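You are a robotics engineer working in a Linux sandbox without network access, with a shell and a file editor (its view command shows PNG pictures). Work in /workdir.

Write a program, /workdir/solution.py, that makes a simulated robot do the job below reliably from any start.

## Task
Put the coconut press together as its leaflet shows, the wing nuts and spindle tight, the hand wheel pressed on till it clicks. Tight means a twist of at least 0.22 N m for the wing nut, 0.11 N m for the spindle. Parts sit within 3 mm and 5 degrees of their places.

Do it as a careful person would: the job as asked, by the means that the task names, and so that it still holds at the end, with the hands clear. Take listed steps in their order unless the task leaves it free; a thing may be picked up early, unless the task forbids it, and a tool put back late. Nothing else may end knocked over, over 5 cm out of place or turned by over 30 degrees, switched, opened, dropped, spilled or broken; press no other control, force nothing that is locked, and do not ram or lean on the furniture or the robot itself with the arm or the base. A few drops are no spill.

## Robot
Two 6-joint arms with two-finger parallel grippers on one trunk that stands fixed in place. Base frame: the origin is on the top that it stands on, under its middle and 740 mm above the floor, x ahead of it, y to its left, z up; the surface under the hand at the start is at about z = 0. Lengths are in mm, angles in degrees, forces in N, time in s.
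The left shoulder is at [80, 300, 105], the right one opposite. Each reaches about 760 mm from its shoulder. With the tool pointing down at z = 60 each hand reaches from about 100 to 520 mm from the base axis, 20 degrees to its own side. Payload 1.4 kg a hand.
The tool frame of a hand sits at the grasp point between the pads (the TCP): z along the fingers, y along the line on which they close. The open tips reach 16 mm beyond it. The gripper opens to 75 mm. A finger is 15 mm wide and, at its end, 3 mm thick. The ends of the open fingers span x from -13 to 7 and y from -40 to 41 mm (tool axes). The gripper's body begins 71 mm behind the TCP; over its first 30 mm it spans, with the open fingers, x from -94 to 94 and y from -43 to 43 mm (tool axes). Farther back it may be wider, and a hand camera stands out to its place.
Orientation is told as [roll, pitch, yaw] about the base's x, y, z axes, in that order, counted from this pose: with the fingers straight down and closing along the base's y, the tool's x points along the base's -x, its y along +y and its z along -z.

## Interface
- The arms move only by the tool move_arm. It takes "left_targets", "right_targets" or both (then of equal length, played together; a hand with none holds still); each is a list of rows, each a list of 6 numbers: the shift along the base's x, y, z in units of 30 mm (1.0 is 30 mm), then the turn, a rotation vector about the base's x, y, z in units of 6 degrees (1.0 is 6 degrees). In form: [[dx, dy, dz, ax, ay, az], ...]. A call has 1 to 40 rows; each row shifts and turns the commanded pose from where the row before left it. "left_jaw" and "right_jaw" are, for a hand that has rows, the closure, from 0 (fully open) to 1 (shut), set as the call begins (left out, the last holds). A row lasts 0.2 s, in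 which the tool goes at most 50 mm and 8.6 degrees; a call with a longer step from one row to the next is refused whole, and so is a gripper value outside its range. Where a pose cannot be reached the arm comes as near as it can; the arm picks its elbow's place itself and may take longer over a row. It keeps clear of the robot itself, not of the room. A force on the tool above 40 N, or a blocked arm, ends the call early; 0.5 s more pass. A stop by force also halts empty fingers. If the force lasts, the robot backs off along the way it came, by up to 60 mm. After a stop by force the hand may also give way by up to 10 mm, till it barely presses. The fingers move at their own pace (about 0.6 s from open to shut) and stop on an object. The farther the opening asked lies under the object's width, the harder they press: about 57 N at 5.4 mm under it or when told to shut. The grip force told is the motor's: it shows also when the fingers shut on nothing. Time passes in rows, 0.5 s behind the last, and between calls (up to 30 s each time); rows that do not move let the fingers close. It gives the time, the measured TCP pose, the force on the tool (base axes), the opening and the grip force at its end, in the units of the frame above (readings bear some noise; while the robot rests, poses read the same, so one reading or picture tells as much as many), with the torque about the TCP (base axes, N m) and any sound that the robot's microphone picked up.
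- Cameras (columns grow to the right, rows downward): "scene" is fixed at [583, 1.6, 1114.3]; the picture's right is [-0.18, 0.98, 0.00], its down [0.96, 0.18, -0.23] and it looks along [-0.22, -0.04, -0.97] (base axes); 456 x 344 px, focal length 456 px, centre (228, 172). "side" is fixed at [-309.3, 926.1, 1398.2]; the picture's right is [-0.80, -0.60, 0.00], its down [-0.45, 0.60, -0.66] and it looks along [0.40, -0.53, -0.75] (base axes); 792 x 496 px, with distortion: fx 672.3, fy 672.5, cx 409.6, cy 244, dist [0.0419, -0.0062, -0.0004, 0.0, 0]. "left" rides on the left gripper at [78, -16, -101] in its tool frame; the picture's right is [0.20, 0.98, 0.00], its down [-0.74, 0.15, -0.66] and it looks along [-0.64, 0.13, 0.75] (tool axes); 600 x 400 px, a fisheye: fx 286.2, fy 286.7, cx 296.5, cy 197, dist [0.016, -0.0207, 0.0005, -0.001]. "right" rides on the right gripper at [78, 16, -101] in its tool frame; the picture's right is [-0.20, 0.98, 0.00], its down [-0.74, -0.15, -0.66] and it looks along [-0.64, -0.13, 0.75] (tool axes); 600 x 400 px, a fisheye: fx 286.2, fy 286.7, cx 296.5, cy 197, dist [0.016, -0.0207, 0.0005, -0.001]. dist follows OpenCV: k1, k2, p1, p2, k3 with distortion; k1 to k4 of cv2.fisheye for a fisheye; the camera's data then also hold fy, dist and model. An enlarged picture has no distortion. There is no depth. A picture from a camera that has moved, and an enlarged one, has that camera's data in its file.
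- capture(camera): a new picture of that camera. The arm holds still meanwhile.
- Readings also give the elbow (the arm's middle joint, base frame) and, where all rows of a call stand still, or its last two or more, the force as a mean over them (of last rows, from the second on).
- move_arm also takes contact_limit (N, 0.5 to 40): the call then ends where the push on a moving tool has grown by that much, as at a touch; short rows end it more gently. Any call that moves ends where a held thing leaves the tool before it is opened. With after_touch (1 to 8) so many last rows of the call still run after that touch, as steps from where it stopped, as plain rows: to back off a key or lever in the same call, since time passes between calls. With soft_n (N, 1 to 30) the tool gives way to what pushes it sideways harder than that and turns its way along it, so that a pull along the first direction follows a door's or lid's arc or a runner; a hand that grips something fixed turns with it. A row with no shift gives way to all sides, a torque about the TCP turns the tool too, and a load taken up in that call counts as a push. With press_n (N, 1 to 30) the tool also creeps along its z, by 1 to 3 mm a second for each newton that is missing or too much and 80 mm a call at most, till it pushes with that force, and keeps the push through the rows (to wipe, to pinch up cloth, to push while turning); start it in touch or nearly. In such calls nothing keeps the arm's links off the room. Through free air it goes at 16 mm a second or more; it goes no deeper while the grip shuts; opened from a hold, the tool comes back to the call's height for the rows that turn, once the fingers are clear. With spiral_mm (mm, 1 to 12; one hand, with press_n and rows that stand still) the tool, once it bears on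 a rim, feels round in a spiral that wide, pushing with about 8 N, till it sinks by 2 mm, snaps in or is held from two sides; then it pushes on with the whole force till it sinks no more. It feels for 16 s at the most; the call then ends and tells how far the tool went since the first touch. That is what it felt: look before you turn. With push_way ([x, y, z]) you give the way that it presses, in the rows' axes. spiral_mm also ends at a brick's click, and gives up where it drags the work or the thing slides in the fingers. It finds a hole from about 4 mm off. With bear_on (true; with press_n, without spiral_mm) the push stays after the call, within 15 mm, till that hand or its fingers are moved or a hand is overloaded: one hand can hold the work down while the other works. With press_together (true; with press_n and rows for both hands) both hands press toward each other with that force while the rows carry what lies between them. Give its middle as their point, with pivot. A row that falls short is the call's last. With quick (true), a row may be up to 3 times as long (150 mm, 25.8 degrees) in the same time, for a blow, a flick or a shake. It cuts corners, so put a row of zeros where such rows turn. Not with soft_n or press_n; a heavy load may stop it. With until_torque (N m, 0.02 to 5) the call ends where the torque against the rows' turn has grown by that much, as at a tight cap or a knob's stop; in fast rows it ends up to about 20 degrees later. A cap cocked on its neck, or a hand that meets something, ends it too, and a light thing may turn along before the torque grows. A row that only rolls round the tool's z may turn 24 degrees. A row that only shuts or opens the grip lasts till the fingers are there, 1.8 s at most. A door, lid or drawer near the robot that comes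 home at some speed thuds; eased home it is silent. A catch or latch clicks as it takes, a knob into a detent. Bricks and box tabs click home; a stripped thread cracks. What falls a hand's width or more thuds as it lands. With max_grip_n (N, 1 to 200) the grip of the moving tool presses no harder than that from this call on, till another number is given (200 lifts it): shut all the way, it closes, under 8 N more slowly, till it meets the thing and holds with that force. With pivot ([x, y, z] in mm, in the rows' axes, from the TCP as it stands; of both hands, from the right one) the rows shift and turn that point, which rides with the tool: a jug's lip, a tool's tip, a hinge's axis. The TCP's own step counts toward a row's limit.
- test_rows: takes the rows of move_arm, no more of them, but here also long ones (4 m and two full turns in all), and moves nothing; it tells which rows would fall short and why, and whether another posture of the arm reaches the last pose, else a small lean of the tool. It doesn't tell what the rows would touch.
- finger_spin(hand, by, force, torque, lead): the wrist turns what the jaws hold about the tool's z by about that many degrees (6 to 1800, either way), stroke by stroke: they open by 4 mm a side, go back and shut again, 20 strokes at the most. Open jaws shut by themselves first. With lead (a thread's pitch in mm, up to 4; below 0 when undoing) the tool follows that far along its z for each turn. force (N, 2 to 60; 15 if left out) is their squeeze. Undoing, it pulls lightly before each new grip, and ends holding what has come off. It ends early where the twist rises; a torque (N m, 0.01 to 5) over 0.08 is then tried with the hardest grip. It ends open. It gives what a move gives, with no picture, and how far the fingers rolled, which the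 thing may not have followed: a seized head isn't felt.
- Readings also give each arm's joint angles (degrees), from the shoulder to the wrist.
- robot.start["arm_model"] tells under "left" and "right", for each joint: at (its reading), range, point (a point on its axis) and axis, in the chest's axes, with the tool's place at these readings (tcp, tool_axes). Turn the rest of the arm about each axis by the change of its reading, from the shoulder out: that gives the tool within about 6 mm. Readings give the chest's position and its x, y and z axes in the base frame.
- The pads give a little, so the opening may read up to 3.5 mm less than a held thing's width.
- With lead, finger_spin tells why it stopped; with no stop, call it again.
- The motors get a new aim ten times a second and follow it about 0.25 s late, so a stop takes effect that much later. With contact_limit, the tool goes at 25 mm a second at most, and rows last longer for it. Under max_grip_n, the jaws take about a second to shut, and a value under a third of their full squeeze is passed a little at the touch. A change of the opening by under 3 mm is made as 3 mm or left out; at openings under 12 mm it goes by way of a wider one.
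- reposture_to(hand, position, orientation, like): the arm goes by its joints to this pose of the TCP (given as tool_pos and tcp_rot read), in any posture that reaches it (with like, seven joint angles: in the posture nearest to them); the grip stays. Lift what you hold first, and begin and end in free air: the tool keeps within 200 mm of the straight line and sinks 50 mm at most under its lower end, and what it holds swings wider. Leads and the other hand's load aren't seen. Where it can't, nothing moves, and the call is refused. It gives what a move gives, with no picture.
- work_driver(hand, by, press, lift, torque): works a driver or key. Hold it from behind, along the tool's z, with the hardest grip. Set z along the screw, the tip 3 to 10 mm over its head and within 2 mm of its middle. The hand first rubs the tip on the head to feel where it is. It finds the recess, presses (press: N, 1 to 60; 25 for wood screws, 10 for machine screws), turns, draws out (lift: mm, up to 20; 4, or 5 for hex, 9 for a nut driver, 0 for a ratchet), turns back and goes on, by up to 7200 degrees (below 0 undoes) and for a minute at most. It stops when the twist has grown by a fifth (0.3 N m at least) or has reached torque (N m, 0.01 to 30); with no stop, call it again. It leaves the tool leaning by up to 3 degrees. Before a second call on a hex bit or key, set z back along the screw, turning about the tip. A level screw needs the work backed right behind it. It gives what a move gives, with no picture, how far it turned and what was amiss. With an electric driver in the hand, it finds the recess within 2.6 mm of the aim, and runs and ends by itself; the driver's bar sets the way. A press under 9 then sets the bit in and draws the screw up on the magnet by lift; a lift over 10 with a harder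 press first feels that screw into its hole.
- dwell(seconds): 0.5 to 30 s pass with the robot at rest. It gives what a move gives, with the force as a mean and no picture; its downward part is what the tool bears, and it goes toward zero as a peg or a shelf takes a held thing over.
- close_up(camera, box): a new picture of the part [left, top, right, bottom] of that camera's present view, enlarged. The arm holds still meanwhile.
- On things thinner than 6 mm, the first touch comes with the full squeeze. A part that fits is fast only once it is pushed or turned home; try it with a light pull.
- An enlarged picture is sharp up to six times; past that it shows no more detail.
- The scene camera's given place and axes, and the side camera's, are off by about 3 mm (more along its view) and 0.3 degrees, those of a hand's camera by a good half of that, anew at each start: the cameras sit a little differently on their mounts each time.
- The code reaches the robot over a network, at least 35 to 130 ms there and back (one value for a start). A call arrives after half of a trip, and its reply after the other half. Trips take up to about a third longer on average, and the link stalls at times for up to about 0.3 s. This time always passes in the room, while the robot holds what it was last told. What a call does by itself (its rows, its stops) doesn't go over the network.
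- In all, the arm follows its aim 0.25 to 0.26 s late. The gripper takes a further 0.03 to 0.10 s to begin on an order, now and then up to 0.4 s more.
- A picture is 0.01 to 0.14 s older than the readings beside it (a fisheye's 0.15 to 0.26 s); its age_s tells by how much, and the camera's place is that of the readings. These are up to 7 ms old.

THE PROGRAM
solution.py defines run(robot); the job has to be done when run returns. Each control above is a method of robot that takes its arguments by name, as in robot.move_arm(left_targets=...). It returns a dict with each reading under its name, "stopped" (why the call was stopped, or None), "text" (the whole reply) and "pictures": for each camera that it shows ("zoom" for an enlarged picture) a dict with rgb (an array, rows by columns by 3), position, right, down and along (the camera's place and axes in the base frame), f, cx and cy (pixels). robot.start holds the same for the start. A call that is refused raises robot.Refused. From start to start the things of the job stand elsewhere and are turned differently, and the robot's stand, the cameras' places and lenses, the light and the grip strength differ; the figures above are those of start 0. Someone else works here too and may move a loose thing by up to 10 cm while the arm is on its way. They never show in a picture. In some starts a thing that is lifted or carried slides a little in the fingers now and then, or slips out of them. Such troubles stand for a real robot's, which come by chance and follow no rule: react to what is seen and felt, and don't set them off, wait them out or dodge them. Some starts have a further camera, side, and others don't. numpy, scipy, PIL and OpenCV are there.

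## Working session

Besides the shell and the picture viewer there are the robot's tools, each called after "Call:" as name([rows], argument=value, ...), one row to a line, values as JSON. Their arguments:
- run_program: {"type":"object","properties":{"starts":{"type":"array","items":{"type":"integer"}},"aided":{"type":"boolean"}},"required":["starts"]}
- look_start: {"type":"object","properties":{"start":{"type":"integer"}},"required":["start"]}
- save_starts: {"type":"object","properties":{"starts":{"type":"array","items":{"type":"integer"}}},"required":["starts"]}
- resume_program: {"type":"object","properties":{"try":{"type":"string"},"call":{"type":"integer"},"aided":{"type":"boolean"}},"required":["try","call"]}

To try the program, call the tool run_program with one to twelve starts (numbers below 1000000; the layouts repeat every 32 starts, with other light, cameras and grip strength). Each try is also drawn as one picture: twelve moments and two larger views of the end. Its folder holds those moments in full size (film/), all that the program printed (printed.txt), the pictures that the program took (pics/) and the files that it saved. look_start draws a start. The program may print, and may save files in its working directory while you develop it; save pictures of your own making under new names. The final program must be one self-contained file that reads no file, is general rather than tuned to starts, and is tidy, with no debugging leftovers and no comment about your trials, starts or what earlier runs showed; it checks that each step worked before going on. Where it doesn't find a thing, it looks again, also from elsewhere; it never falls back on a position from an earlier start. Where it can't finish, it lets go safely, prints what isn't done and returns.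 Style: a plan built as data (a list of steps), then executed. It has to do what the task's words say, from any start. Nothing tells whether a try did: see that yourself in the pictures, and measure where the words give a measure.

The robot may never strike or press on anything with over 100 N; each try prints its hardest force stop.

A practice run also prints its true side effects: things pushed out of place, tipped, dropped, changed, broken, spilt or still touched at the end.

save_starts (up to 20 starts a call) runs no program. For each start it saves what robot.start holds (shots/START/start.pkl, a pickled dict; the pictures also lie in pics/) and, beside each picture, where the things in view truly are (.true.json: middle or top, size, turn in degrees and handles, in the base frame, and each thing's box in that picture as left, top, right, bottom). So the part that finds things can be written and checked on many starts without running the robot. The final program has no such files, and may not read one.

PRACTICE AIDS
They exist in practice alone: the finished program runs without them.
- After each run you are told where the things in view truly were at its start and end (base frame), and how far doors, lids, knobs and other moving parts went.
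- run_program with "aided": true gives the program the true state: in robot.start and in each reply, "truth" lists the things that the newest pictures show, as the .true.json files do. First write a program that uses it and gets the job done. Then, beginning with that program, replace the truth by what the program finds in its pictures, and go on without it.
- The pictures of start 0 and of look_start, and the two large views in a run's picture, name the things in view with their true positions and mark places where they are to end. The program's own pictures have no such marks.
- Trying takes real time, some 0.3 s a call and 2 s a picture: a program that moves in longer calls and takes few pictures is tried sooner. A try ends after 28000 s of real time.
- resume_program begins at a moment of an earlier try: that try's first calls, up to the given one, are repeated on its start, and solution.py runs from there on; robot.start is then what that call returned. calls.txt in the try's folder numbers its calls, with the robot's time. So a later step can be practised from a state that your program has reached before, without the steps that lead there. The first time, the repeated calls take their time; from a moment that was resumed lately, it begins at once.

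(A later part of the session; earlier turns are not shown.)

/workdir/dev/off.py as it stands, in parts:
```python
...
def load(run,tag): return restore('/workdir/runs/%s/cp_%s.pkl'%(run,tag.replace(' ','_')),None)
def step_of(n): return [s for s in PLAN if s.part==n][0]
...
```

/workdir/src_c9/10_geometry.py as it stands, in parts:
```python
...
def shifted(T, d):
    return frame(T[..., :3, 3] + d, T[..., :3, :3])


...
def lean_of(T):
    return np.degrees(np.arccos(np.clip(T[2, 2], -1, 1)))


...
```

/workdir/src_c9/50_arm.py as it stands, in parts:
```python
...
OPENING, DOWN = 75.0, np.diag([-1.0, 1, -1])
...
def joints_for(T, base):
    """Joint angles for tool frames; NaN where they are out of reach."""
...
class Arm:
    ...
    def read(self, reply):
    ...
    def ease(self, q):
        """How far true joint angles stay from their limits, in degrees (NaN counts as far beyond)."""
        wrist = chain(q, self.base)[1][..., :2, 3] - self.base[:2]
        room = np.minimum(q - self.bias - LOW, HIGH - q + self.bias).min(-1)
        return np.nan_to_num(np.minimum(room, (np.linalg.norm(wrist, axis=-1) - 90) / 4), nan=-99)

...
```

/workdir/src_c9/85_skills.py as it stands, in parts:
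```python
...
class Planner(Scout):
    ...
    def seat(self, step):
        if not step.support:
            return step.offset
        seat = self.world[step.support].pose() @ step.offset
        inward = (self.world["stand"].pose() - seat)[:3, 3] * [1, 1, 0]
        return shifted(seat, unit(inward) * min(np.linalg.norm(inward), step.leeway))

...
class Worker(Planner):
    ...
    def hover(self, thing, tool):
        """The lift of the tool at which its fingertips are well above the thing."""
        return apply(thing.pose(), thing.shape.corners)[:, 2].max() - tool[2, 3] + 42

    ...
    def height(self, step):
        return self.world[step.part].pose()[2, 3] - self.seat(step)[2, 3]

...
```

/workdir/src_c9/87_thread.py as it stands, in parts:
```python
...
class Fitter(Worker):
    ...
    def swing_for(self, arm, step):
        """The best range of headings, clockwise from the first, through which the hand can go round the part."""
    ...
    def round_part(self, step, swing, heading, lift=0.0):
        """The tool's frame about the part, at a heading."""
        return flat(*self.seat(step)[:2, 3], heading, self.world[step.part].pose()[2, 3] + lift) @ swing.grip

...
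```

```bash
cd /workdir && cat src/10_geometry* && cat dev/off.py dev/why.py dev/sub.py dev/tr.sh dev/holes.py
```

```text
# ---------------------------------------------------------------- geometry (mm, degrees)

X, Y, Z = np.eye(3)


def unit(v):
    return v / (np.linalg.norm(v, axis=-1, keepdims=True) + 1e-12)


def rot(vector):
    """Rotation matrix of a rotation vector in degrees."""
    return cv2.Rodrigues(np.radians(np.asarray(vector, float)))[0]


def rotvec(R):
    v = np.array([R[2, 1] - R[1, 2], R[0, 2] - R[2, 0], R[1, 0] - R[0, 1]]) / 2
    sine = np.linalg.norm(v)
    return v / (sine + 1e-15) * np.degrees(np.arctan2(sine, (np.trace(R[:3, :3]) - 1) / 2))


def spin(axis, angle):
    """Rotation matrices about axis 0, 1 or 2, for an array of angles."""
    angle = np.radians(angle)
    i, j = (axis + 1) % 3, (axis + 2) % 3
    R = np.zeros(np.shape(angle) + (3, 3))
    R[..., axis, axis] = 1
    R[..., i, i] = R[..., j, j] = np.cos(angle)
    R[..., j, i] = np.sin(angle)
    R[..., i, j] = -R[..., j, i]
    return R


def frame(p=(0, 0, 0), R=np.eye(3)):
    T = np.zeros(np.broadcast_shapes(np.shape(p)[:-1], R.shape[:-2]) + (4, 4))
    T[..., :3, :3], T[..., :3, 3], T[..., 3, 3] = R, p, 1
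    return T


def flat(x, y, yaw=0.0, z=0.0):
    """An upright frame."""
    return frame((x, y, z), rot(Z * yaw))


def turns(step):
    """Frames turned about z, all the way round."""
    return frame(R=spin(2, np.arange(0, 360, step)))


def inv(T):
    return np.linalg.inv(T)


def apply(T, points):
    return np.asarray(points) @ T[:3, :3].T + T[:3, 3]


def nudge(T, d):
    """T shifted by d[:3] and turned about its own origin by d[3:], both in the outer axes."""
    return frame(T[:3, 3] + d[:3], rot(d[3:]) @ T[:3, :3])


def shifted(T, d):
    return frame(T[..., :3, 3] + d, T[..., :3, :3])


def between(A, B):
    """The nudge that takes A to B."""
    return np.r_[B[:3, 3] - A[:3, 3], rotvec(B[:3, :3] @ A[:3, :3].T)]


def yaw_of(T):
    return np.degrees(np.arctan2(T[1, 0], T[0, 0]))


def lean_of(T):
    return np.degrees(np.arccos(np.clip(T[2, 2], -1, 1)))


def wrap(angle, period=360.0):
    return (angle + period / 2) % period - period / 2


def circle(radius, z=0.0, count=24, centre=(0, 0)):
    a = np.arange(count) * 2 * np.pi / count
    return np.c_[centre[0] + radius * np.cos(a), centre[1] + radius * np.sin(a), np.full(count, z)]


def box(x, y, z):
    return np.array([(a, b, c) for a in x for b in y for c in z], float)


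class Shape:
    """A rigid thing: turned profiles and convex blocks, and the edges that show in pictures.

    A profile is (x, y, [(r, z, sharp), ...]), listed outward, upward and then inward.
    Lines are chains of points along sharp edges. Bends are chains with the normals of the
    faces beside them; like a profile's corners that are not sharp, they show only as silhouettes.
    """
    STEP, NEAR = 1.0, 64.0

    def __init__(self, lathes=(), blocks=(), lines=(), bends=()):
        self.lathes, self.blocks = lathes, [np.array(b, float) for b in blocks]
        self.planes = [np.unique(ConvexHull(b).equations.round(5), axis=0) for b in self.blocks]
        self.cones = np.array([(x, y, *a[:2], *b[:2]) for x, y, profile in lathes
                               for a, b in zip(profile, profile[1:])], float).reshape(-1, 6)
        chains = [(line, 0, 0) for line in lines] + list(bends)
        for x, y, profile in lathes:
            ways = np.diff(np.array(profile, float)[:, :2], axis=0)
            for k, (r, z, sharp) in enumerate(profile):
                out = circle(1, 0, max(12, int(2 * np.pi * r / self.STEP)))
                out = np.vstack([out, out[:1]])
                if sharp:
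                    chains.append((r * out + (x, y, z), 0, 0))
                elif 0 < k < len(ways) and np.linalg.det(ways[k - 1:k + 1]) > 0:
                    chains.append((r * out + (x, y, z), *(dz * out - dr * Z for dr, dz in ways[k - 1:k + 1])))
        rows = np.vstack([np.zeros((0, 13))] + [self._sample(k, *chain) for k, chain in enumerate(chains)])
        self.points, self.ways, self.before, self.after = np.split(rows[:, :12], 4, axis=1)
        self.edge, self.chains = rows[:, 12].astype(int), len(chains)
        self.pieces = self.blocks + [np.vstack([circle(r, z, 16, (x, y)) for r, z, _ in profile])
                                     for x, y, profile in lathes]
        corners = np.vstack(self.pieces)
        self.corners = corners[ConvexHull(corners).vertices]
        self.low, self.high = corners.min(0), corners.max(0)
        self.centre = (self.low + self.high) / 2
        self.radius = np.linalg.norm(corners - self.centre, axis=1).max()

    def _sample(self, number, chain, before, after):
        """Evenly spaced points of a chain, each with its direction, the normals and the chain's number."""
        chain = np.array(chain, float)
        steps = np.diff(chain, axis=0)
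        run = np.r_[0, np.cumsum(np.linalg.norm(steps, axis=1))]
        count = max(1, round(run[-1] / self.STEP))
        at = np.interp((np.arange(count) + 0.5) / count * run[-1], run, np.arange(len(chain)))
        k = at.astype(int)
        return np.c_[chain[k] + (at - k)[:, None] * steps[k], unit(steps[k]), (before + 0 * chain)[k],
                     (after + 0 * chain)[k], np.full(count, number)]

    def skin(self):
        """Points spread over the surface."""
        rims = [circle(r, z, int(r / 2) + 4, (x, y)) for x, y, r0, z0, r1, z1 in self.cones
                for r, z in np.linspace((r0, z0), (r1, z1), int(np.hypot(r1 - r0, z1 - z0) / 14) + 2)]
        skin = np.vstack([self.corners, self.points[::6]] + rims)
        return skin[np.unique(np.round(skin / 7), axis=0, return_index=True)[1]]

    def sections(self):
        return [self._section(profile) for _, _, profile in self.lathes]

    def _section(self, profile):
        """Distances from a profile, on a grid of half millimetres."""
        points = np.array(profile, float)[:, :2]
        if points[-1, 0] == 0:
            points = np.vstack([points, (0, points[0, 1])])
        low = np.array([0, points[:, 1].min() - self.NEAR])
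        solid = np.zeros((2 * (points.max(0) + self.NEAR - low)).astype(int)[::-1] + 1, np.uint8)
        cv2.fillPoly(solid, [np.round(2 * (points - low)).astype(np.int32)], 1)
        return low[1], ndimage.distance_transform_edt(solid == 0).T / 2

    def distance(self, points):
        """How far points lie from the solid; beyond NEAR it may be too little."""
        far = np.linalg.norm(points - points.clip(self.low, self.high), axis=1)
        near = far < self.NEAR
        p = points[near]
        found = [(p @ planes[:, :3].T + planes[:, 3]).max(1) for planes in self.planes]
        for (x, y, _), (floor, grid) in zip(self.lathes, self.sections):
            r, z = np.hypot(p[:, 0] - x, p[:, 1] - y), p[:, 2] - floor
            found.append(grid[(2 * r + 0.5).astype(int).clip(0, grid.shape[0] - 1),
                              (2 * z + 0.5).astype(int).clip(0, grid.shape[1] - 1)])
        far[near] = np.maximum(far[near], np.min(found, axis=0))
        return far

    def outline(self, eye):
        """Points, directions and edge numbers of the edges and silhouettes for this eye point."""
        sight = eye - self.points
        shown = (self.before * sight).sum(1) * (self.after * sight).sum(1) <= 0
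        rows = [np.c_[self.points[shown], self.ways[shown], np.zeros((shown.sum(), 6)), self.edge[shown]]]
        for k, (x, y, r0, z0, r1, z1) in enumerate(self.cones):
            if z1 - z0 < 1.5:
                continue
            c = (r0 + (r1 - r0) / (z1 - z0) * (eye[2] - z0)) / (np.hypot(eye[0] - x, eye[1] - y) + 1e-9)
            for side in (0, 1) if abs(c) < 0.98 else ():
                a = np.arctan2(eye[1] - y, eye[0] - x) + (2 * side - 1) * np.arccos(c)
                ends = [(x + r * np.cos(a), y + r * np.sin(a), z) for r, z in ((r0, z0), (r1, z1))]
                rows.append(self._sample(self.chains + 2 * k + side, ends, 0, 0))
        rows = np.vstack(rows)
        return rows[:, :3], rows[:, 3:6], rows[:, 12].astype(int)

    def hides(self, points, eye, start=1.2):
        """Which points does this solid hide from the eye?"""
        way = eye - points
        length = np.linalg.norm(way, axis=1)
        way = way / length[:, None]
        hidden = np.zeros(len(points), bool)
        near = np.linalg.norm(np.cross(self.centre - points, way), axis=1) < self.radius + 1
        if not near.any():
            return hidden
        p, w, length = points[near], way[near], length[near, None]
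        hit = np.zeros(len(p), bool)
        with np.errstate(all="ignore"):
            for planes in self.planes:
                height, rate = p @ planes[:, :3].T + planes[:, 3] + 0.15, w @ planes[:, :3].T
                t = -height / rate
                enter = np.where(rate < 0, t, start).max(1).clip(start)
                hit |= enter < np.where(rate >= 0, t, length).min(1)
            if len(self.cones):
                x, y, r0, z0, r1, z1 = self.cones.T
                z1 = np.where(z1 == z0, z0 + 0.02, z1)
                slope = (r1 - r0) / (z1 - z0)
                px, py = p[:, :1] - x, p[:, 1:2] - y
                r, dr = r0 - 0.15 * np.sign(z1 - z0) + slope * (p[:, 2:] - z0), slope * w[:, 2:]
                a = w[:, :1] ** 2 + w[:, 1:2] ** 2 - dr ** 2
                b = px * w[:, :1] + py * w[:, 1:2] - r * dr
                root = np.sqrt(b * b - a * (px ** 2 + py ** 2 - r ** 2))
                for t in ((-b - root) / a, (-b + root) / a):
                    share = (p[:, 2:] + t * w[:, 2:] - z0) / (z1 - z0)
                    hit |= ((t > start) & (t < length) & (share >= 0) & (share <= 1)).any(1)
        hidden[near] = hit
        return hidden
# offline: load(run,tag) -> Job from a checkpoint
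exec(open('/workdir/dev/lib.py').read()); exec(open('/workdir/dev/harness.py').read())
def trace(*a,**k): pass
def load(run,tag): return restore('/workdir/runs/%s/cp_%s.pkl'%(run,tag.replace(' ','_')),None)
def step_of(n): return [s for s in PLAN if s.part==n][0]
def topview(w,focus=None,half=170,extra=(),arm_q=None,scale=None):
    W=w.world; c=np.array([350,0]) if focus is None else np.array(focus[:2]); half=half if focus is not None else 700
    k=scale or 330/half; n=int(2*half*k); im=np.full((n,n,3),255,np.uint8)
    px=lambda p:(np.c_[(c[1]-np.atleast_2d(p)[:,1]),(c[0]-np.atleast_2d(p)[:,0])]*k+n/2).astype(np.int32)
    for m,col in ((W.top,(235,235,235)),(W.bare,(255,235,215))):
        for u,v in px(AREA[m>0]): cv2.rectangle(im,(int(u-2*k),int(v-2*k)),(int(u+2*k),int(v+2*k)),col,-1)
    for shape,pose in W.obstacles()+list(extra):
        for piece in shape.pieces: cv2.polylines(im,[cv2.convexHull(px(apply(pose,piece)))],True,(0,0,0),1)
    for n_,t in W.things.items():
        if t.known: cv2.putText(im,n_,tuple(int(v) for v in px(t.pose()[:3,3])[0]),0,.4,(0,0,255),1)
    if arm_q:
        for arm,q,gap in arm_q:
            for b in arm.balls(q,gap): cv2.circle(im,tuple(int(v) for v in px(b[:3])[0]),max(int(b[3]*k),1),(0,150,0),1)
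    return im
# why.py run checkpoint part [arm]: the best few grips on the table and what limits them
exec(open('/workdir/dev/off.py').read())
w=load(sys.argv[1],sys.argv[2]); W=w.world; th=W[sys.argv[3]]; arm=w.arms[int(sys.argv[4]) if len(sys.argv)>4 else 1]; g=grips_of(th)
print(th.pose()[:3,3],yaw_of(th.pose()),lean_of(th.pose()),arm.bias)
room=Room(W,arm,(th,),[(th.shape,th.pose())],True); out=[]; print('walls',room.far,room.right)
for k in range(len(g.frames)):
    for like in alike(th.kind):
        T=th.pose()@like@g.frames[k]; q=joints_for(shifted(T,np.outer((0,22,44),Z)),arm.base)
        if not np.isnan(q[0]).any() and abs(T[2,1])<.14:
            b=arm.balls(q[0],g.openings[k])[:-2]; gp=room.gaps(b); need=np.interp(b[:,3],(2,8,20,46),(1.6,4,7,12)); i=(gp/need).argmin()
            e=arm.ease(q); s=np.nan_to_num(room.spare(np.nan_to_num(q),g.openings[k]),nan=-9)
            out.append((min((e[:2].min()-2.5)/14,(s[:2].min()-1)/1.5),k,round(lean_of(DOWN@T[:3,:3])),q[0].round(),e.round(1),s.round(2),b[i].round(),q[0],g.openings[k]))
out.sort(key=lambda e:-e[0])
for o in out[:6]: print(*o[1:7])
cv2.imwrite('/tmp/m.png',topview(w,th.pose()[:3,3],260,arm_q=[(arm,out[0][7],out[0][8])] if out else None))
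def sub(f,a,b,n=1):
    f='/workdir/src/'+f if '/' not in f else f
    s=open(f).read(); assert s.count(a)>=1,(f,a); open(f,'w').write(s.replace(a,b,n))
#!/bin/bash
# tr.sh run from to [width]: the trace between two patterns, without the looks
grep -v -e ' look ' -e ' around ' -e examine -e ' find ' -e ' cmp ' -e ' stroke ' -e ' twist ' /workdir/runs/$1/trace.txt | sed -n "/$2/,/$3/p" | cut -c1-${4:-150}
# where a lone part has no grip: share of yaws, by distance and bearing from the right arm's base
exec(open('/workdir/dev/off.py').read())
w=mock(2); W=w.world
for n,t in W.things.items():
    if n!='leaflet': t.local=None
W['leaflet'].put(flat(900,0),[1]*6); W.top[:]=1
arm=w.arms[1]
for name in sys.argv[1:]:
    th=W[name]; rest=th.kind.rests[0]; print(name)
    for bearing in (0,-60,100):
        row=[]
        for r in (80,90,100,110,125,140,160,200,480,510,530,550,570,590,610,630,650,670):
            ok=[]
            for yaw in (np.arange(0,th.kind.period(rest),th.kind.period(rest)/18) if th.kind.period(rest) else [0]):
                p=arm.base[:2]+r*np.array([np.cos(np.radians(bearing)),np.sin(np.radians(bearing))])
                th.put(flat(*p,yaw)@rest,[1]*6); ok.append(w.table_merits(arm,th,th.pose()[None]).max()>0)
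            row.append('%d:%d'%(r,100*np.mean(ok)))
        print('  ',bearing,' '.join(row))
    th.local=None
```

```bash
cd /workdir && cat src/50_arm* && ls runs/032_start74 | grep -v '^ov' | head -30 && grep CHECKPOINT runs/032_start74/trace.txt
```

```text
# ---------------------------------------------------------------- the arms

LINKS, BEND, TCP = np.array([264.0, 252.25, 73.98]), 13.755, np.array([44.0, 0.0, 166.33])
LOW, HIGH = np.array([-145, -88, 25, -88, -88, -118.0]), np.array([145, 118, 175, 88, 88, 118.0])
OPENING, DOWN = 75.0, np.diag([-1.0, 1, -1])
REST = np.array([0, -45, 135, -25, 0, 0.0])
PARKED = {"left": REST + [45, 0, 0, 0, 0, 0], "right": REST}


def chain(q, base, links=LINKS):
    """Tool frames, wrist frames and the places of shoulder, elbow and wrist hinge, for joint angles q.

    The joints are: turn of the arm, shoulder, elbow, wrist pitch, wrist side, roll.
    """
    swing = spin(2, q[..., 0])
    pitch = [q[..., 1], q[..., 1] + q[..., 2] - BEND, q[..., 1] + q[..., 2] + q[..., 3]]
    points = [base + 20 * swing[..., 0]]
    for angle, length in zip(pitch, links):
        R = swing @ spin(1, angle)
        points.append(points[-1] + length * R[..., 2])
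    tool = R @ spin(0, q[..., 4]) @ spin(2, q[..., 5])
    return frame(points[3] + tool @ TCP, tool), frame(points[3], R), points[:3]


def joints_for(T, base):
    """Joint angles for tool frames; NaN where they are out of reach."""
    W = T[..., :3, 3] - T[..., :3, :3] @ TCP - base
    swing = np.degrees(np.arctan2(W[..., 1], W[..., 0]))
    M = spin(2, -swing) @ T[..., :3, :3]
    pitch = (np.arctan2(M[..., 0, 2], M[..., 2, 2]) + np.pi / 2) % (2 * np.pi) - np.pi / 2
    r = np.hypot(W[..., 0], W[..., 1]) - 20 - LINKS[2] * np.sin(pitch)
    z = W[..., 2] - LINKS[2] * np.cos(pitch)
    with np.errstate(invalid="ignore"):
        bend = np.arccos((r * r + z * z - LINKS[0] ** 2 - LINKS[1] ** 2) / (2 * LINKS[0] * LINKS[1]))
    lean = np.arctan2(r, z) - np.arctan2(LINKS[1] * np.sin(bend), LINKS[0] + LINKS[1] * np.cos(bend))
    lean, bend, pitch = np.degrees([lean, bend, pitch])
    return np.stack([swing, lean, bend + BEND, pitch - lean - bend - BEND,
                     np.degrees(np.arcsin(-M[..., 1, 2].clip(-1, 1))),
                     np.degrees(np.arctan2(M[..., 1, 0], M[..., 1, 1]))], -1)


class Drag:
    """How far the motors' aims have to lead the joints, for friction and for the load in the hand.

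    The state holds corrections to the width and to the middle of each joint's dead band,
    the offset of the robot's own commanded pose from the aim, and the load in kg.
    """
    BAND, BAND_PER_TORQUE = np.array([0.46, 0.5, 0.47, 1.05, 1.01, 0.8]), np.array([0, 0.15, 0.14, 0.26, 0.29, 0])
    DROOP, STIFFNESS = np.array([0, 0.02, 0.04, 0.06, 0, 0]), np.array([100, 100, 90, 8, 8, 8.0])
    DRIFT = np.repeat([0.005, 0.03, 0.12, 0.02, 0], [6, 6, 3, 3, 1])

    def __init__(self, arm):
        self.arm, self.x = arm, np.zeros(19)
        self.P = np.diag(np.repeat([0.12, 0.12, 0.6, 0.15, 0], [6, 6, 3, 3, 1]) ** 2)

    def model(self, q, way):
        """The usual lead of joints that turn that way at q, and how it depends on the state."""
        torques, J = self.arm.weight_torques(*q), self.arm.levers(q)[1]
        usual = way * (self.BAND + self.BAND_PER_TORQUE * np.abs(torques)) - self.DROOP * torques
        return usual, np.c_[np.diag(way), np.eye(6), inv(np.vstack([np.radians(J[:3]), J[3:]])), self.give(q, 9.81 * Z)]

    def give(self, q, force, point=np.zeros(3)):
        """The further lead at which a point of the tool exerts a force."""
        T, J = self.arm.levers(q)
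        return np.degrees(J.T @ np.r_[force, np.cross(T[:3, :3] @ point, force)] / 1000 / self.STIFFNESS)

    def lead(self, q, way):
        usual, H = self.model(q, way * np.ones(6))
        return usual + H @ self.x

    def band(self, q, share=1.0):
        return self.lead(q, -share), self.lead(q, share)

    def reset(self, at, value, sigma):
        self.x[at], self.P[at], self.P[:, at] = value, 0, 0
        self.P[at, at] = np.square(sigma)

    def carry(self, load):
        self.reset(18, load, load)

    def learn(self, q, way, lead):
        """Take in the lead with which the joints that were turned have come to rest in free air."""
        self.P += np.diag(self.DRIFT ** 2)
        H, miss = self.model(q, way)[1][way != 0], (lead - self.lead(q, way))[way != 0]
        surprise = miss @ np.linalg.solve(H @ self.P @ H.T + 0.23 ** 2 * np.eye(len(miss)), miss)
        trace("drag", surprise, miss, self.arm.force) if surprise > 25 else None
        if surprise > 45 and np.linalg.norm(self.arm.force) < 10:      # the robot has bent the path round itself
            self.P[12:18, 12:18] += np.diag(np.repeat([7, 2.5], 3) ** 2)
        spread = H @ self.P @ H.T
        noise = np.maximum(0.23 ** 2, miss ** 2 / 5 - np.diag(spread))
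        gain = self.P @ H.T @ inv(spread + np.diag(noise))
        self.x, self.P = self.x + gain @ miss, self.P - gain @ H @ self.P
        aim = joints_for(nudge(chain(self.arm.aim, self.arm.base)[0], -self.x[12:18]), self.arm.base)
        if not np.isnan(aim).any():
            self.arm.aim, self.x[12:18] = aim, 0


class Arm:
    """One arm: where its tool truly is, and moves that allow for the friction in its soft joints."""
    ERRORS = np.r_[1, 1.5, 1.5, 2.5, 2.5, 2.5,                 # zero points of the joints
                   0.02, 0.08, 0.08, 0.4, 0.4, 0.2,            # sag per N m
                   0.06, 0.03, 0.03, 0.05, 0.06, 0.06,         # backlash
                   4, 3, 2, 0.3, 0.5, 0.01,                    # place of the base
                   1.2, 1.2, 0.8]                              # link lengths
    BACKLASH = np.array([0.13, 0.02, 0.01, 0.05, 0.14, 0.1])
    WANDER = np.array([0.6, 0.6, 0.6, 0.13, 0.13, 0.13])
    JERK = np.array([0.07, 0.2, 0.25, 0.15, 0.13, 0.13])       # scatter of a small step

    def __init__(self, robot, name, belief):
        self.robot, self.name, self.belief = robot, name, belief
        axes = robot.start["arm_model"][name]["point"]
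        self.base = np.array(robot.start["chest position"]) + [axes[0][0], axes[0][1], axes[1][2]]
        self.keys = [name + " joints", name + " wander"]
        belief.restart(self.keys[0], self.ERRORS)
        belief.restart(self.keys[1], self.WANDER)
        self.slack, self.q, self.other, self.calibrated = np.zeros(6), None, None, False
        self.held, self.opening, self.heard = None, OPENING, ""
        self.barred = []                                               # tool poses that did not work
        self.read(robot.start)
        self.aim, self.drag = self.q.copy(), Drag(self)
        self.camera = Thing(belief, name).put(inv(self.told) @ View(robot.start["pictures"][name]).pose,
                                              [1.8, 1.8, 1.8, 0.22, 0.22, 0.22], self)
        eye, along = self.camera.local[:3, 3], self.camera.local[:3, 2]
        self.camera_balls = np.vstack([row_of_balls((-15, 0, -120), eye - 15 * along, 8, 7),
                                       [(*(eye - 10 * along), 20)]])

    def read(self, reply):
        get = lambda key: reply[f"{self.name}_{key}"]
        roll, pitch, yaw = get("tcp_rot")
        self.told = frame(get("tool_pos"), spin(2, yaw) @ spin(1, pitch) @ spin(0, roll) @ DOWN)
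        self.gap, self.squeeze = get("finger_gap"), get("grip_force")
        self.force = np.array(reply.get(self.name + "_mean force", get("force")))
        self.torque, self.reply = np.array(get("ft_torque")), reply
        self.heard += str(reply.get("heard", ""))
        self.passed(joints_for(self.told, self.base))

    def passed(self, q):
        if self.q is not None:
            self.slack = (self.slack + (q - self.q) / 0.2).clip(-1, 1)
            keep = np.exp(-(np.abs(q - self.q) @ [6, 6, 5, 4, 3, 1.5]) / 200)
            self.belief.loosen(self.keys[1], self.WANDER * np.sqrt(1 - keep ** 2), keep)
        self.q = q

    def levers(self, q):
        """Tool frame, and its motion per radian of each joint (6 x 6; mm and radians)."""
        T, wrist, (shoulder, elbow, hinge) = chain(q, self.base)
        axes = np.array([Z, wrist[:3, 1], wrist[:3, 1], wrist[:3, 1], wrist[:3, 0], T[:3, 2]])
        pivots = np.array([self.base, shoulder, elbow, hinge, wrist[:3, 3], wrist[:3, 3]])
        return T, np.vstack([np.cross(axes, T[:3, 3] - pivots).T, axes.T])

    @functools.lru_cache(8)
    def weight_torques(self, *q):
        T, J = self.levers(np.array(q))
        down = np.array([0, 0, -0.00981])
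        torques = J.T @ np.r_[down, np.cross(T[:3, :3] @ [-35, 0, -110], down)]
        upper, fore = np.sin(np.radians([q[1], q[1] + q[2] - BEND]))
        return torques + [0, 1.67 * fore + 4.5 * upper, 1.67 * fore, 0, 0, 0]

    def pose(self, q=None):
        """Where the tool truly is when the motors read q."""
        q, e = self.q if q is None else q, self.belief[self.keys[0]]
        bent = q + e[:6] + e[6:12] * self.weight_torques(*q) - (self.BACKLASH + e[12:18]) * self.slack
        T = chain(bent, np.zeros(3), LINKS + e[24:])[0]
        return nudge(frame(self.base + e[18:21], rot(e[21:24])) @ T, self.belief[self.keys[1]])

    def readings_for(self, T):
        """The motor readings at which the tool truly is at T."""
        q = joints_for(T, self.base)
        for _ in range(4):
            if np.isnan(q).any():
                raise Trouble("out of reach")
            q = joints_for(nudge(chain(q, self.base)[0], between(self.pose(q), T)), self.base)
        if np.isnan(q).any():
            raise Trouble("out of reach")
        return q

    @property
    def bias(self):
        """True joint angles less the readings."""
        return self.belief[self.keys[0]][:6]

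    def ease(self, q):
        """How far true joint angles stay from their limits, in degrees (NaN counts as far beyond)."""
        wrist = chain(q, self.base)[1][..., :2, 3] - self.base[:2]
        room = np.minimum(q - self.bias - LOW, HIGH - q + self.bias).min(-1)
        return np.nan_to_num(np.minimum(room, (np.linalg.norm(wrist, axis=-1) - 90) / 4), nan=-99)

    def balls(self, q, gap):
        """The bulk of the arm for true joint angles q (one set or many); the last two are at the shoulder."""
        tool, wrist, (shoulder, elbow, hinge) = chain(q, self.base)
        links = [np.concatenate([a + (b - a) * t, np.full(a.shape[:-1] + (1,), 46)], -1)
                 for a, b in ((elbow, hinge), (shoulder, elbow)) for t in (1, 0.8, 0.6, 0.4, 0.2)]
        return np.concatenate([placed(tool, np.vstack([hand_balls(gap), self.camera_balls])),
                               placed(wrist, WRIST_BALLS), np.stack(links, -2)], -2)

    def bulk(self):
        """The bulk of the arm as it stands."""
        return self.balls(joints_for(self.pose(), self.base), self.gap)

    def rows(self, aims):
        rows = []
        for last, aim in zip([self.aim, *aims], aims):
            for count in itertools.count(1):
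                poses = chain(np.linspace(last, aim, count + 1), self.base)[0]
                steps = np.array([between(a, b) for a, b in zip(poses, poses[1:])])
                if (np.linalg.norm(steps.reshape(-1, 2, 3), axis=2) < [48, 8.4]).all():
                    break
            rows += (steps / [30, 30, 30, 6, 6, 6]).tolist()
        return rows

    def reaches(self, path):
        """Will the robot let the arm go through these readings, and on by the lead at their end?"""
        lead = self.drag.lead(path[-1], np.sign(path[-1] - self.q))
        rows = self.rows([*path, path[-1] + lead])[:40]
        return "short" not in self.robot.test_rows(**{self.name + "_targets": rows})["text"]

    def send(self, aims, gap=None, **options):
        """Play the motors' aims, one for each row; false if the robot stopped the move."""
        aims = np.clip(aims, LOW + 0.3, HIGH - 0.3)
        rows = self.rows(aims)
        if gap is not None:
            options[self.name + "_jaw"] = float(np.clip(1 - gap / OPENING, 0, 1))
        for start in range(0, len(rows), 40):
            try:
                self.read(self.robot.move_arm(**{self.name + "_targets": rows[start:start + 40]}, **options))
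            except self.robot.Refused as refusal:
                raise Trouble(f"the robot refused a move: {refusal}")
            if self.reply["stopped"]:
                trace("stopped", self.reply["stopped"])
                for arm in (self, self.other):
                    arm.halted(self.reply)
                return False
        self.aim = aims[-1]
        return True

    def halted(self, reply):
        """After a stop the robot aims both arms at where they stand."""
        self.drag.reset(np.arange(12, 18), 0, np.repeat([3, 0.8] if reply is self.reply else [0.6, 0.15], 3))
        self.read(reply)
        self.aim = self.q.copy()

    def follow(self, path, pace=36, wait=0, still=1, free=True, **options):
        """Move through the readings in path at pace (mm a row), each aim leading its joint by the friction.

        A move through free air also shows how large that lead has to be.
        """
        path = np.vstack([self.q, path])
        run = np.r_[0, np.cumsum(np.abs(np.diff(path, axis=0) * [7, 7, 6, 5, 5, 5]).max(1))]
        left, marks = 0.0, []
        while left < run[-1] - 0.5 or not marks:
            marks.insert(0, run[-1] - left)
            left += min(pace, 2.5 + 0.9 * left, 6 + 0.8 * (run[-1] - left))
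        aims, last, turned_at, way = [], self.q, self.q, np.zeros(6)
        offset = (self.aim - self.q).clip(*self.drag.band(self.q, 1.2))
        for point in np.array([np.interp(marks, run, path[:, j]) for j in range(6)]).T:
            moving = np.abs(point - last) > 0.04
            now = np.where(moving, np.sign(point - last), way)
            turned_at, last, way = np.where(now != way, last, turned_at), np.where(moving, point, last), now
            offset = np.where(moving, self.drag.lead(point, way), offset)
            aims.append(last + offset)
        self.passed(turned_at)
        done = self.send([self.aim] * wait + aims + aims[-1:] * still, **options)
        if done and free:
            self.drag.learn(self.q, way * (np.abs(last - turned_at) > 0.25), self.aim - self.q)
        return done

    def correction(self, goal, point, tolerance):
        """The joint step that best takes the tool to goal, judged at a point of the tool; and how far off it is.

        Each joint that moves adds a jerk of its own, so only those move that do more good than harm.
        """
        T, J = self.levers(self.q)
        lever, now = T[:3, :3] @ point, self.pose()
        J = np.vstack([np.radians(J[:3] + np.cross(J[3:].T, lever).T), J[3:]]) / tolerance[:, None]
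        miss = np.r_[apply(goal, point) - apply(now, point), between(now, goal)[3:]] / tolerance
        choices = []
        for moved in itertools.product((0, 1), repeat=6):
            A = J * moved
            step = np.linalg.solve(A.T @ A + 0.02 * np.eye(6), A.T @ miss)
            jerk = self.JERK * np.where(step * (self.aim - self.q) > 0, 1, 1.4)
            choices.append((((miss - A @ step) ** 2).sum() + ((A * jerk) ** 2).sum() * 0.7, *step))
        return np.array(min(choices)[1:]), np.abs(miss).max()

    def settle(self, goal, point, tolerance, tries=6):
        """Correct the tool's pose in free air; gives the number of steps, and the miss in multiples of tolerance."""
        for count in range(tries + 1):
            step, off = self.correction(goal, point, np.array(tolerance))
            if off < 1 or not step.any() or count == tries:
                trace("settle", count, np.r_[apply(goal, point) - apply(self.pose(), point), between(self.pose(), goal)[3:]])
                return count, off
            self.glide(self.q + step, pace=10)

    def glide(self, path, **options):
        if not self.follow(path, **options):
            raise Trouble("the arm was stopped: " + self.reply["stopped"])

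    def line(self, goal, spacing=15):
        """Readings along the straight way from here to goal."""
        start, way = self.pose(), between(self.pose(), goal)
        count = int(max(np.linalg.norm(way[:3]) / spacing, np.linalg.norm(way[3:]) / 10)) + 1
        return [self.readings_for(nudge(start, way * (k + 1) / count)) for k in range(count)]

    def push(self, q, force, point):
        """Press down with a point of the tool that rests at the readings q; false if the robot stopped the move.

        Where the soft wrist cannot give that much, the push slants away from it.
        """
        T, _, (_, _, hinge) = chain(q, self.base)
        away = unit((apply(T, point) - hinge) * [1, 1, 0])
        for slant in np.arange(0, 0.4, 0.02):
            aim = q + self.drag.lead(q, 0) + self.drag.give(q, force * (slant * away - Z), point)
            if aim[3] < min(HIGH[3], q[3] + 20):
                break
        return self.send([*np.linspace(self.aim, aim, 4)[1:], aim, aim])

    def jaws(self, gap, rows=2, **options):
        """Set the fingers, with the arm at ease."""
        return self.send([self.q + (self.aim - self.q).clip(*self.drag.band(self.q, 0.7))] * rows, gap, **options)
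calls.txt
cp_bag.pkl
cp_beaker.pkl
cp_begun.pkl
cp_crossbar.pkl
cp_cylinder.pkl
cp_end.pkl
cp_first_nut.pkl
cp_pan.pkl
cp_piston.pkl
cp_second_nut.pkl
cp_sieve.pkl
cp_spindle.pkl
film
film.png
moves.pkl
pics
printed.txt
solution.py
trace.txt
93 97 CHECKPOINT begun 93
93 97 CHECKPOINT beaker 93
152 139 CHECKPOINT pan 152
222 211 CHECKPOINT sieve 222
259 246 CHECKPOINT bag 259
322 298 CHECKPOINT cylinder 322
409 369 CHECKPOINT piston 409
452 414 CHECKPOINT crossbar 452
491 451 CHECKPOINT first nut 491
644 793 CHECKPOINT second nut 644
791 1154 CHECKPOINT spindle 791
862 1296 CHECKPOINT end 862
```

```bash
cd /workdir && dev/tr.sh 032_start74 'CHECKPOINT spindle' 'CHECKPOINT end' 170 | grep -v -e settle -e ' hold ' -e relative | head -40; cat > /tmp/a.py <<'E'
exec(open('/workdir/dev/off.py').read())
w=load('032_start74','end'); W=w.world; step=step_of('spindle'); th=W['spindle']
print(w.seat(step)[:3,3], w.height(step))
for arm in w.arms:
    s=w.swing_for(arm,step); print(arm.name,s.merit,s.first,s.length,lean_of(DOWN@s.grip[:3,:3]))
    if s.merit>0:
        for h in np.arange(s.first,s.first-s.length-1,-10):
            T=w.round_part(step,s,h); 
            print(h, round(w.hover(th,T)-15,1), arm.ease(joints_for(shifted(T,np.outer((0,10,20,30,40,50),Z)),arm.base)).round(1), joints_for(T,arm.base).round())
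E
python3 /tmp/a.py
```

```text
791 1154 CHECKPOINT spindle 791
791 1154 clutter [228.00 324.00 0.00] [568.00 740.00 90.00]
791 1154 choose spindle crossbar right 1.83 27.60 90.00 [341.90 -121.48 156.39]
802 1174 gripped spindle 26.60 52.50
832 1202 thread 19.02 17.83 [7.58 1.86 -9.08] [0.06 -0.31]
835 1208 swing left 2.01 60.00 0.00 110.00
836 1212 TROUBLE spindle out of reach readings_for:980 < go:1706 < tighten:2316 < attempt:2396 < do:2406
841 1222 clutter [228.00 324.00 0.00] [568.00 740.00 90.00]
841 1222 swing left 2.01 60.00 0.00 110.00
842 1229 TROUBLE spindle out of reach readings_for:980 < go:1706 < tighten:2316 < attempt:2396 < do:2406
845 1236 clutter [228.00 324.00 0.00] [568.00 740.00 90.00]
845 1236 swing left 2.01 60.00 0.00 110.00
846 1242 TROUBLE spindle out of reach readings_for:980 < go:1706 < tighten:2316 < attempt:2396 < do:2406
849 1249 clutter [228.00 324.00 0.00] [568.00 740.00 90.00]
849 1249 swing left 2.01 60.00 0.00 110.00
850 1256 TROUBLE spindle out of reach readings_for:980 < go:1706 < tighten:2316 < attempt:2396 < do:2406
853 1263 clutter [228.00 324.00 0.00] [568.00 740.00 90.00]
853 1263 swing left 2.01 60.00 0.00 110.00
854 1270 TROUBLE spindle out of reach readings_for:980 < go:1706 < tighten:2316 < attempt:2396 < do:2406
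857 1275 clutter [228.00 324.00 0.00] [568.00 740.00 90.00]
857 1275 swing left 2.01 60.00 0.00 110.00
858 1281 TROUBLE spindle out of reach readings_for:980 < go:1706 < tighten:2316 < attempt:2396 < do:2406
861 1289 clutter [228.00 324.00 0.00] [568.00 740.00 90.00]
861 1289 swing left 2.01 60.00 0.00 110.00
862 1296 TROUBLE spindle out of reach readings_for:980 < go:1706 < tighten:2316 < attempt:2396 < do:2406
862 1296 CHECKPOINT end 862
[ 341.92 -121.38  156.24] 19.846383241204506
left 2.0134907045221717 0.0 110.0 59.99999999999999
0.0 41.1 [ 14.5   7.7  -5.4 -99.  -99.  -99. ] [-70.  38.  40.  71. -55. -54.]
-10.0 41.1 [35.2 32.4 28.2 23.5 18.  11. ] [-69.  26.  61.  51. -48. -40.]
-20.0 41.1 [47.8 44.8 41.5 37.9 34.  29.6] [-67.  19.  73.  38. -39. -28.]
-30.0 41.1 [55.4 52.5 49.5 46.3 42.9 39.2] [-65.  14.  81.  30. -29. -19.]
-40.0 41.1 [60.  57.3 54.4 51.4 48.2 44.7] [-62.  11.  85.  26. -19. -11.]
-50.0 41.1 [62.3 59.6 56.8 53.9 50.8 47.5] [-58.   9.  88.  23.  -7.  -4.]
-60.0 41.1 [62.5 59.9 57.1 54.2 51.  47.7] [-55.   9.  88.  23.   4.   3.]
-70.0 41.1 [60.7 58.  55.2 52.2 49.  45.6] [-52.  11.  86.  25.  16.   9.]
-80.0 41.1 [56.7 53.9 51.  47.8 44.5 40.8] [-48.  13.  82.  29.  27.  17.]
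-90.0 41.1 [50.  47.  43.8 40.3 36.6 32.4] [-46.  18.  75.  36.  37.  26.]
-100.0 41.1 [38.8 36.  32.1 27.8 23.  17.2] [-44.  24.  65.  47.  46.  37.]
-110.0 41.1 [ 20.7  16.3   9.4  -1.6 -99.  -99. ] [-42.  34.  47.  65.  53.  50.]
right 2.00353886832102 85.0 110.0 59.99999999999999
85.0 41.1 [20.2 17.9 15.6 13.2 10.8  8.4] [ 10.  -5.  95.  65. -57. -61.]
75.0 41.1 [34.7 32.5 30.3 28.  25.8 23.5] [ 12. -13. 104.  50. -50. -44.]
65.0 41.1 [36.2 36.2 36.2 36.2 36.  33.9] [ 15. -19. 111.  40. -42. -31.]
55.0 41.1 [32.3 32.3 32.3 32.3 32.3 32.3] [ 19. -24. 115.  34. -30. -20.]
45.0 41.1 [29.6 29.6 29.6 29.6 29.6 29.6] [ 25. -27. 118.  31. -18. -11.]
35.0 41.1 [28.4 28.4 28.4 28.4 28.4 28.4] [ 31. -28. 119.  30.  -4.  -2.]
25.0 41.1 [28.8 28.8 28.8 28.8 28.8 28.8] [ 37. -28. 119.  30.  10.   6.]
15.0 41.1 [30.7 30.7 30.7 30.7 30.7 30.7] [ 43. -26. 117.  32.  24.  15.]
5.0 41.1 [34. 34. 34. 34. 34. 34.] [ 48. -22. 113.  37.  36.  25.]
-5.0 41.1 [38.4 38.3 36.1 33.9 31.7 29.5] [ 51. -16. 108.  45.  46.  37.]
-15.0 41.1 [28.4 26.1 23.9 21.6 19.3 16.9] [ 54.  -9. 100.  57.  54.  52.]
-25.0 41.1 [11.9  9.5  7.1  4.7  2.2 -0.4] [55. -0. 90. 73. 59. 71.]
```

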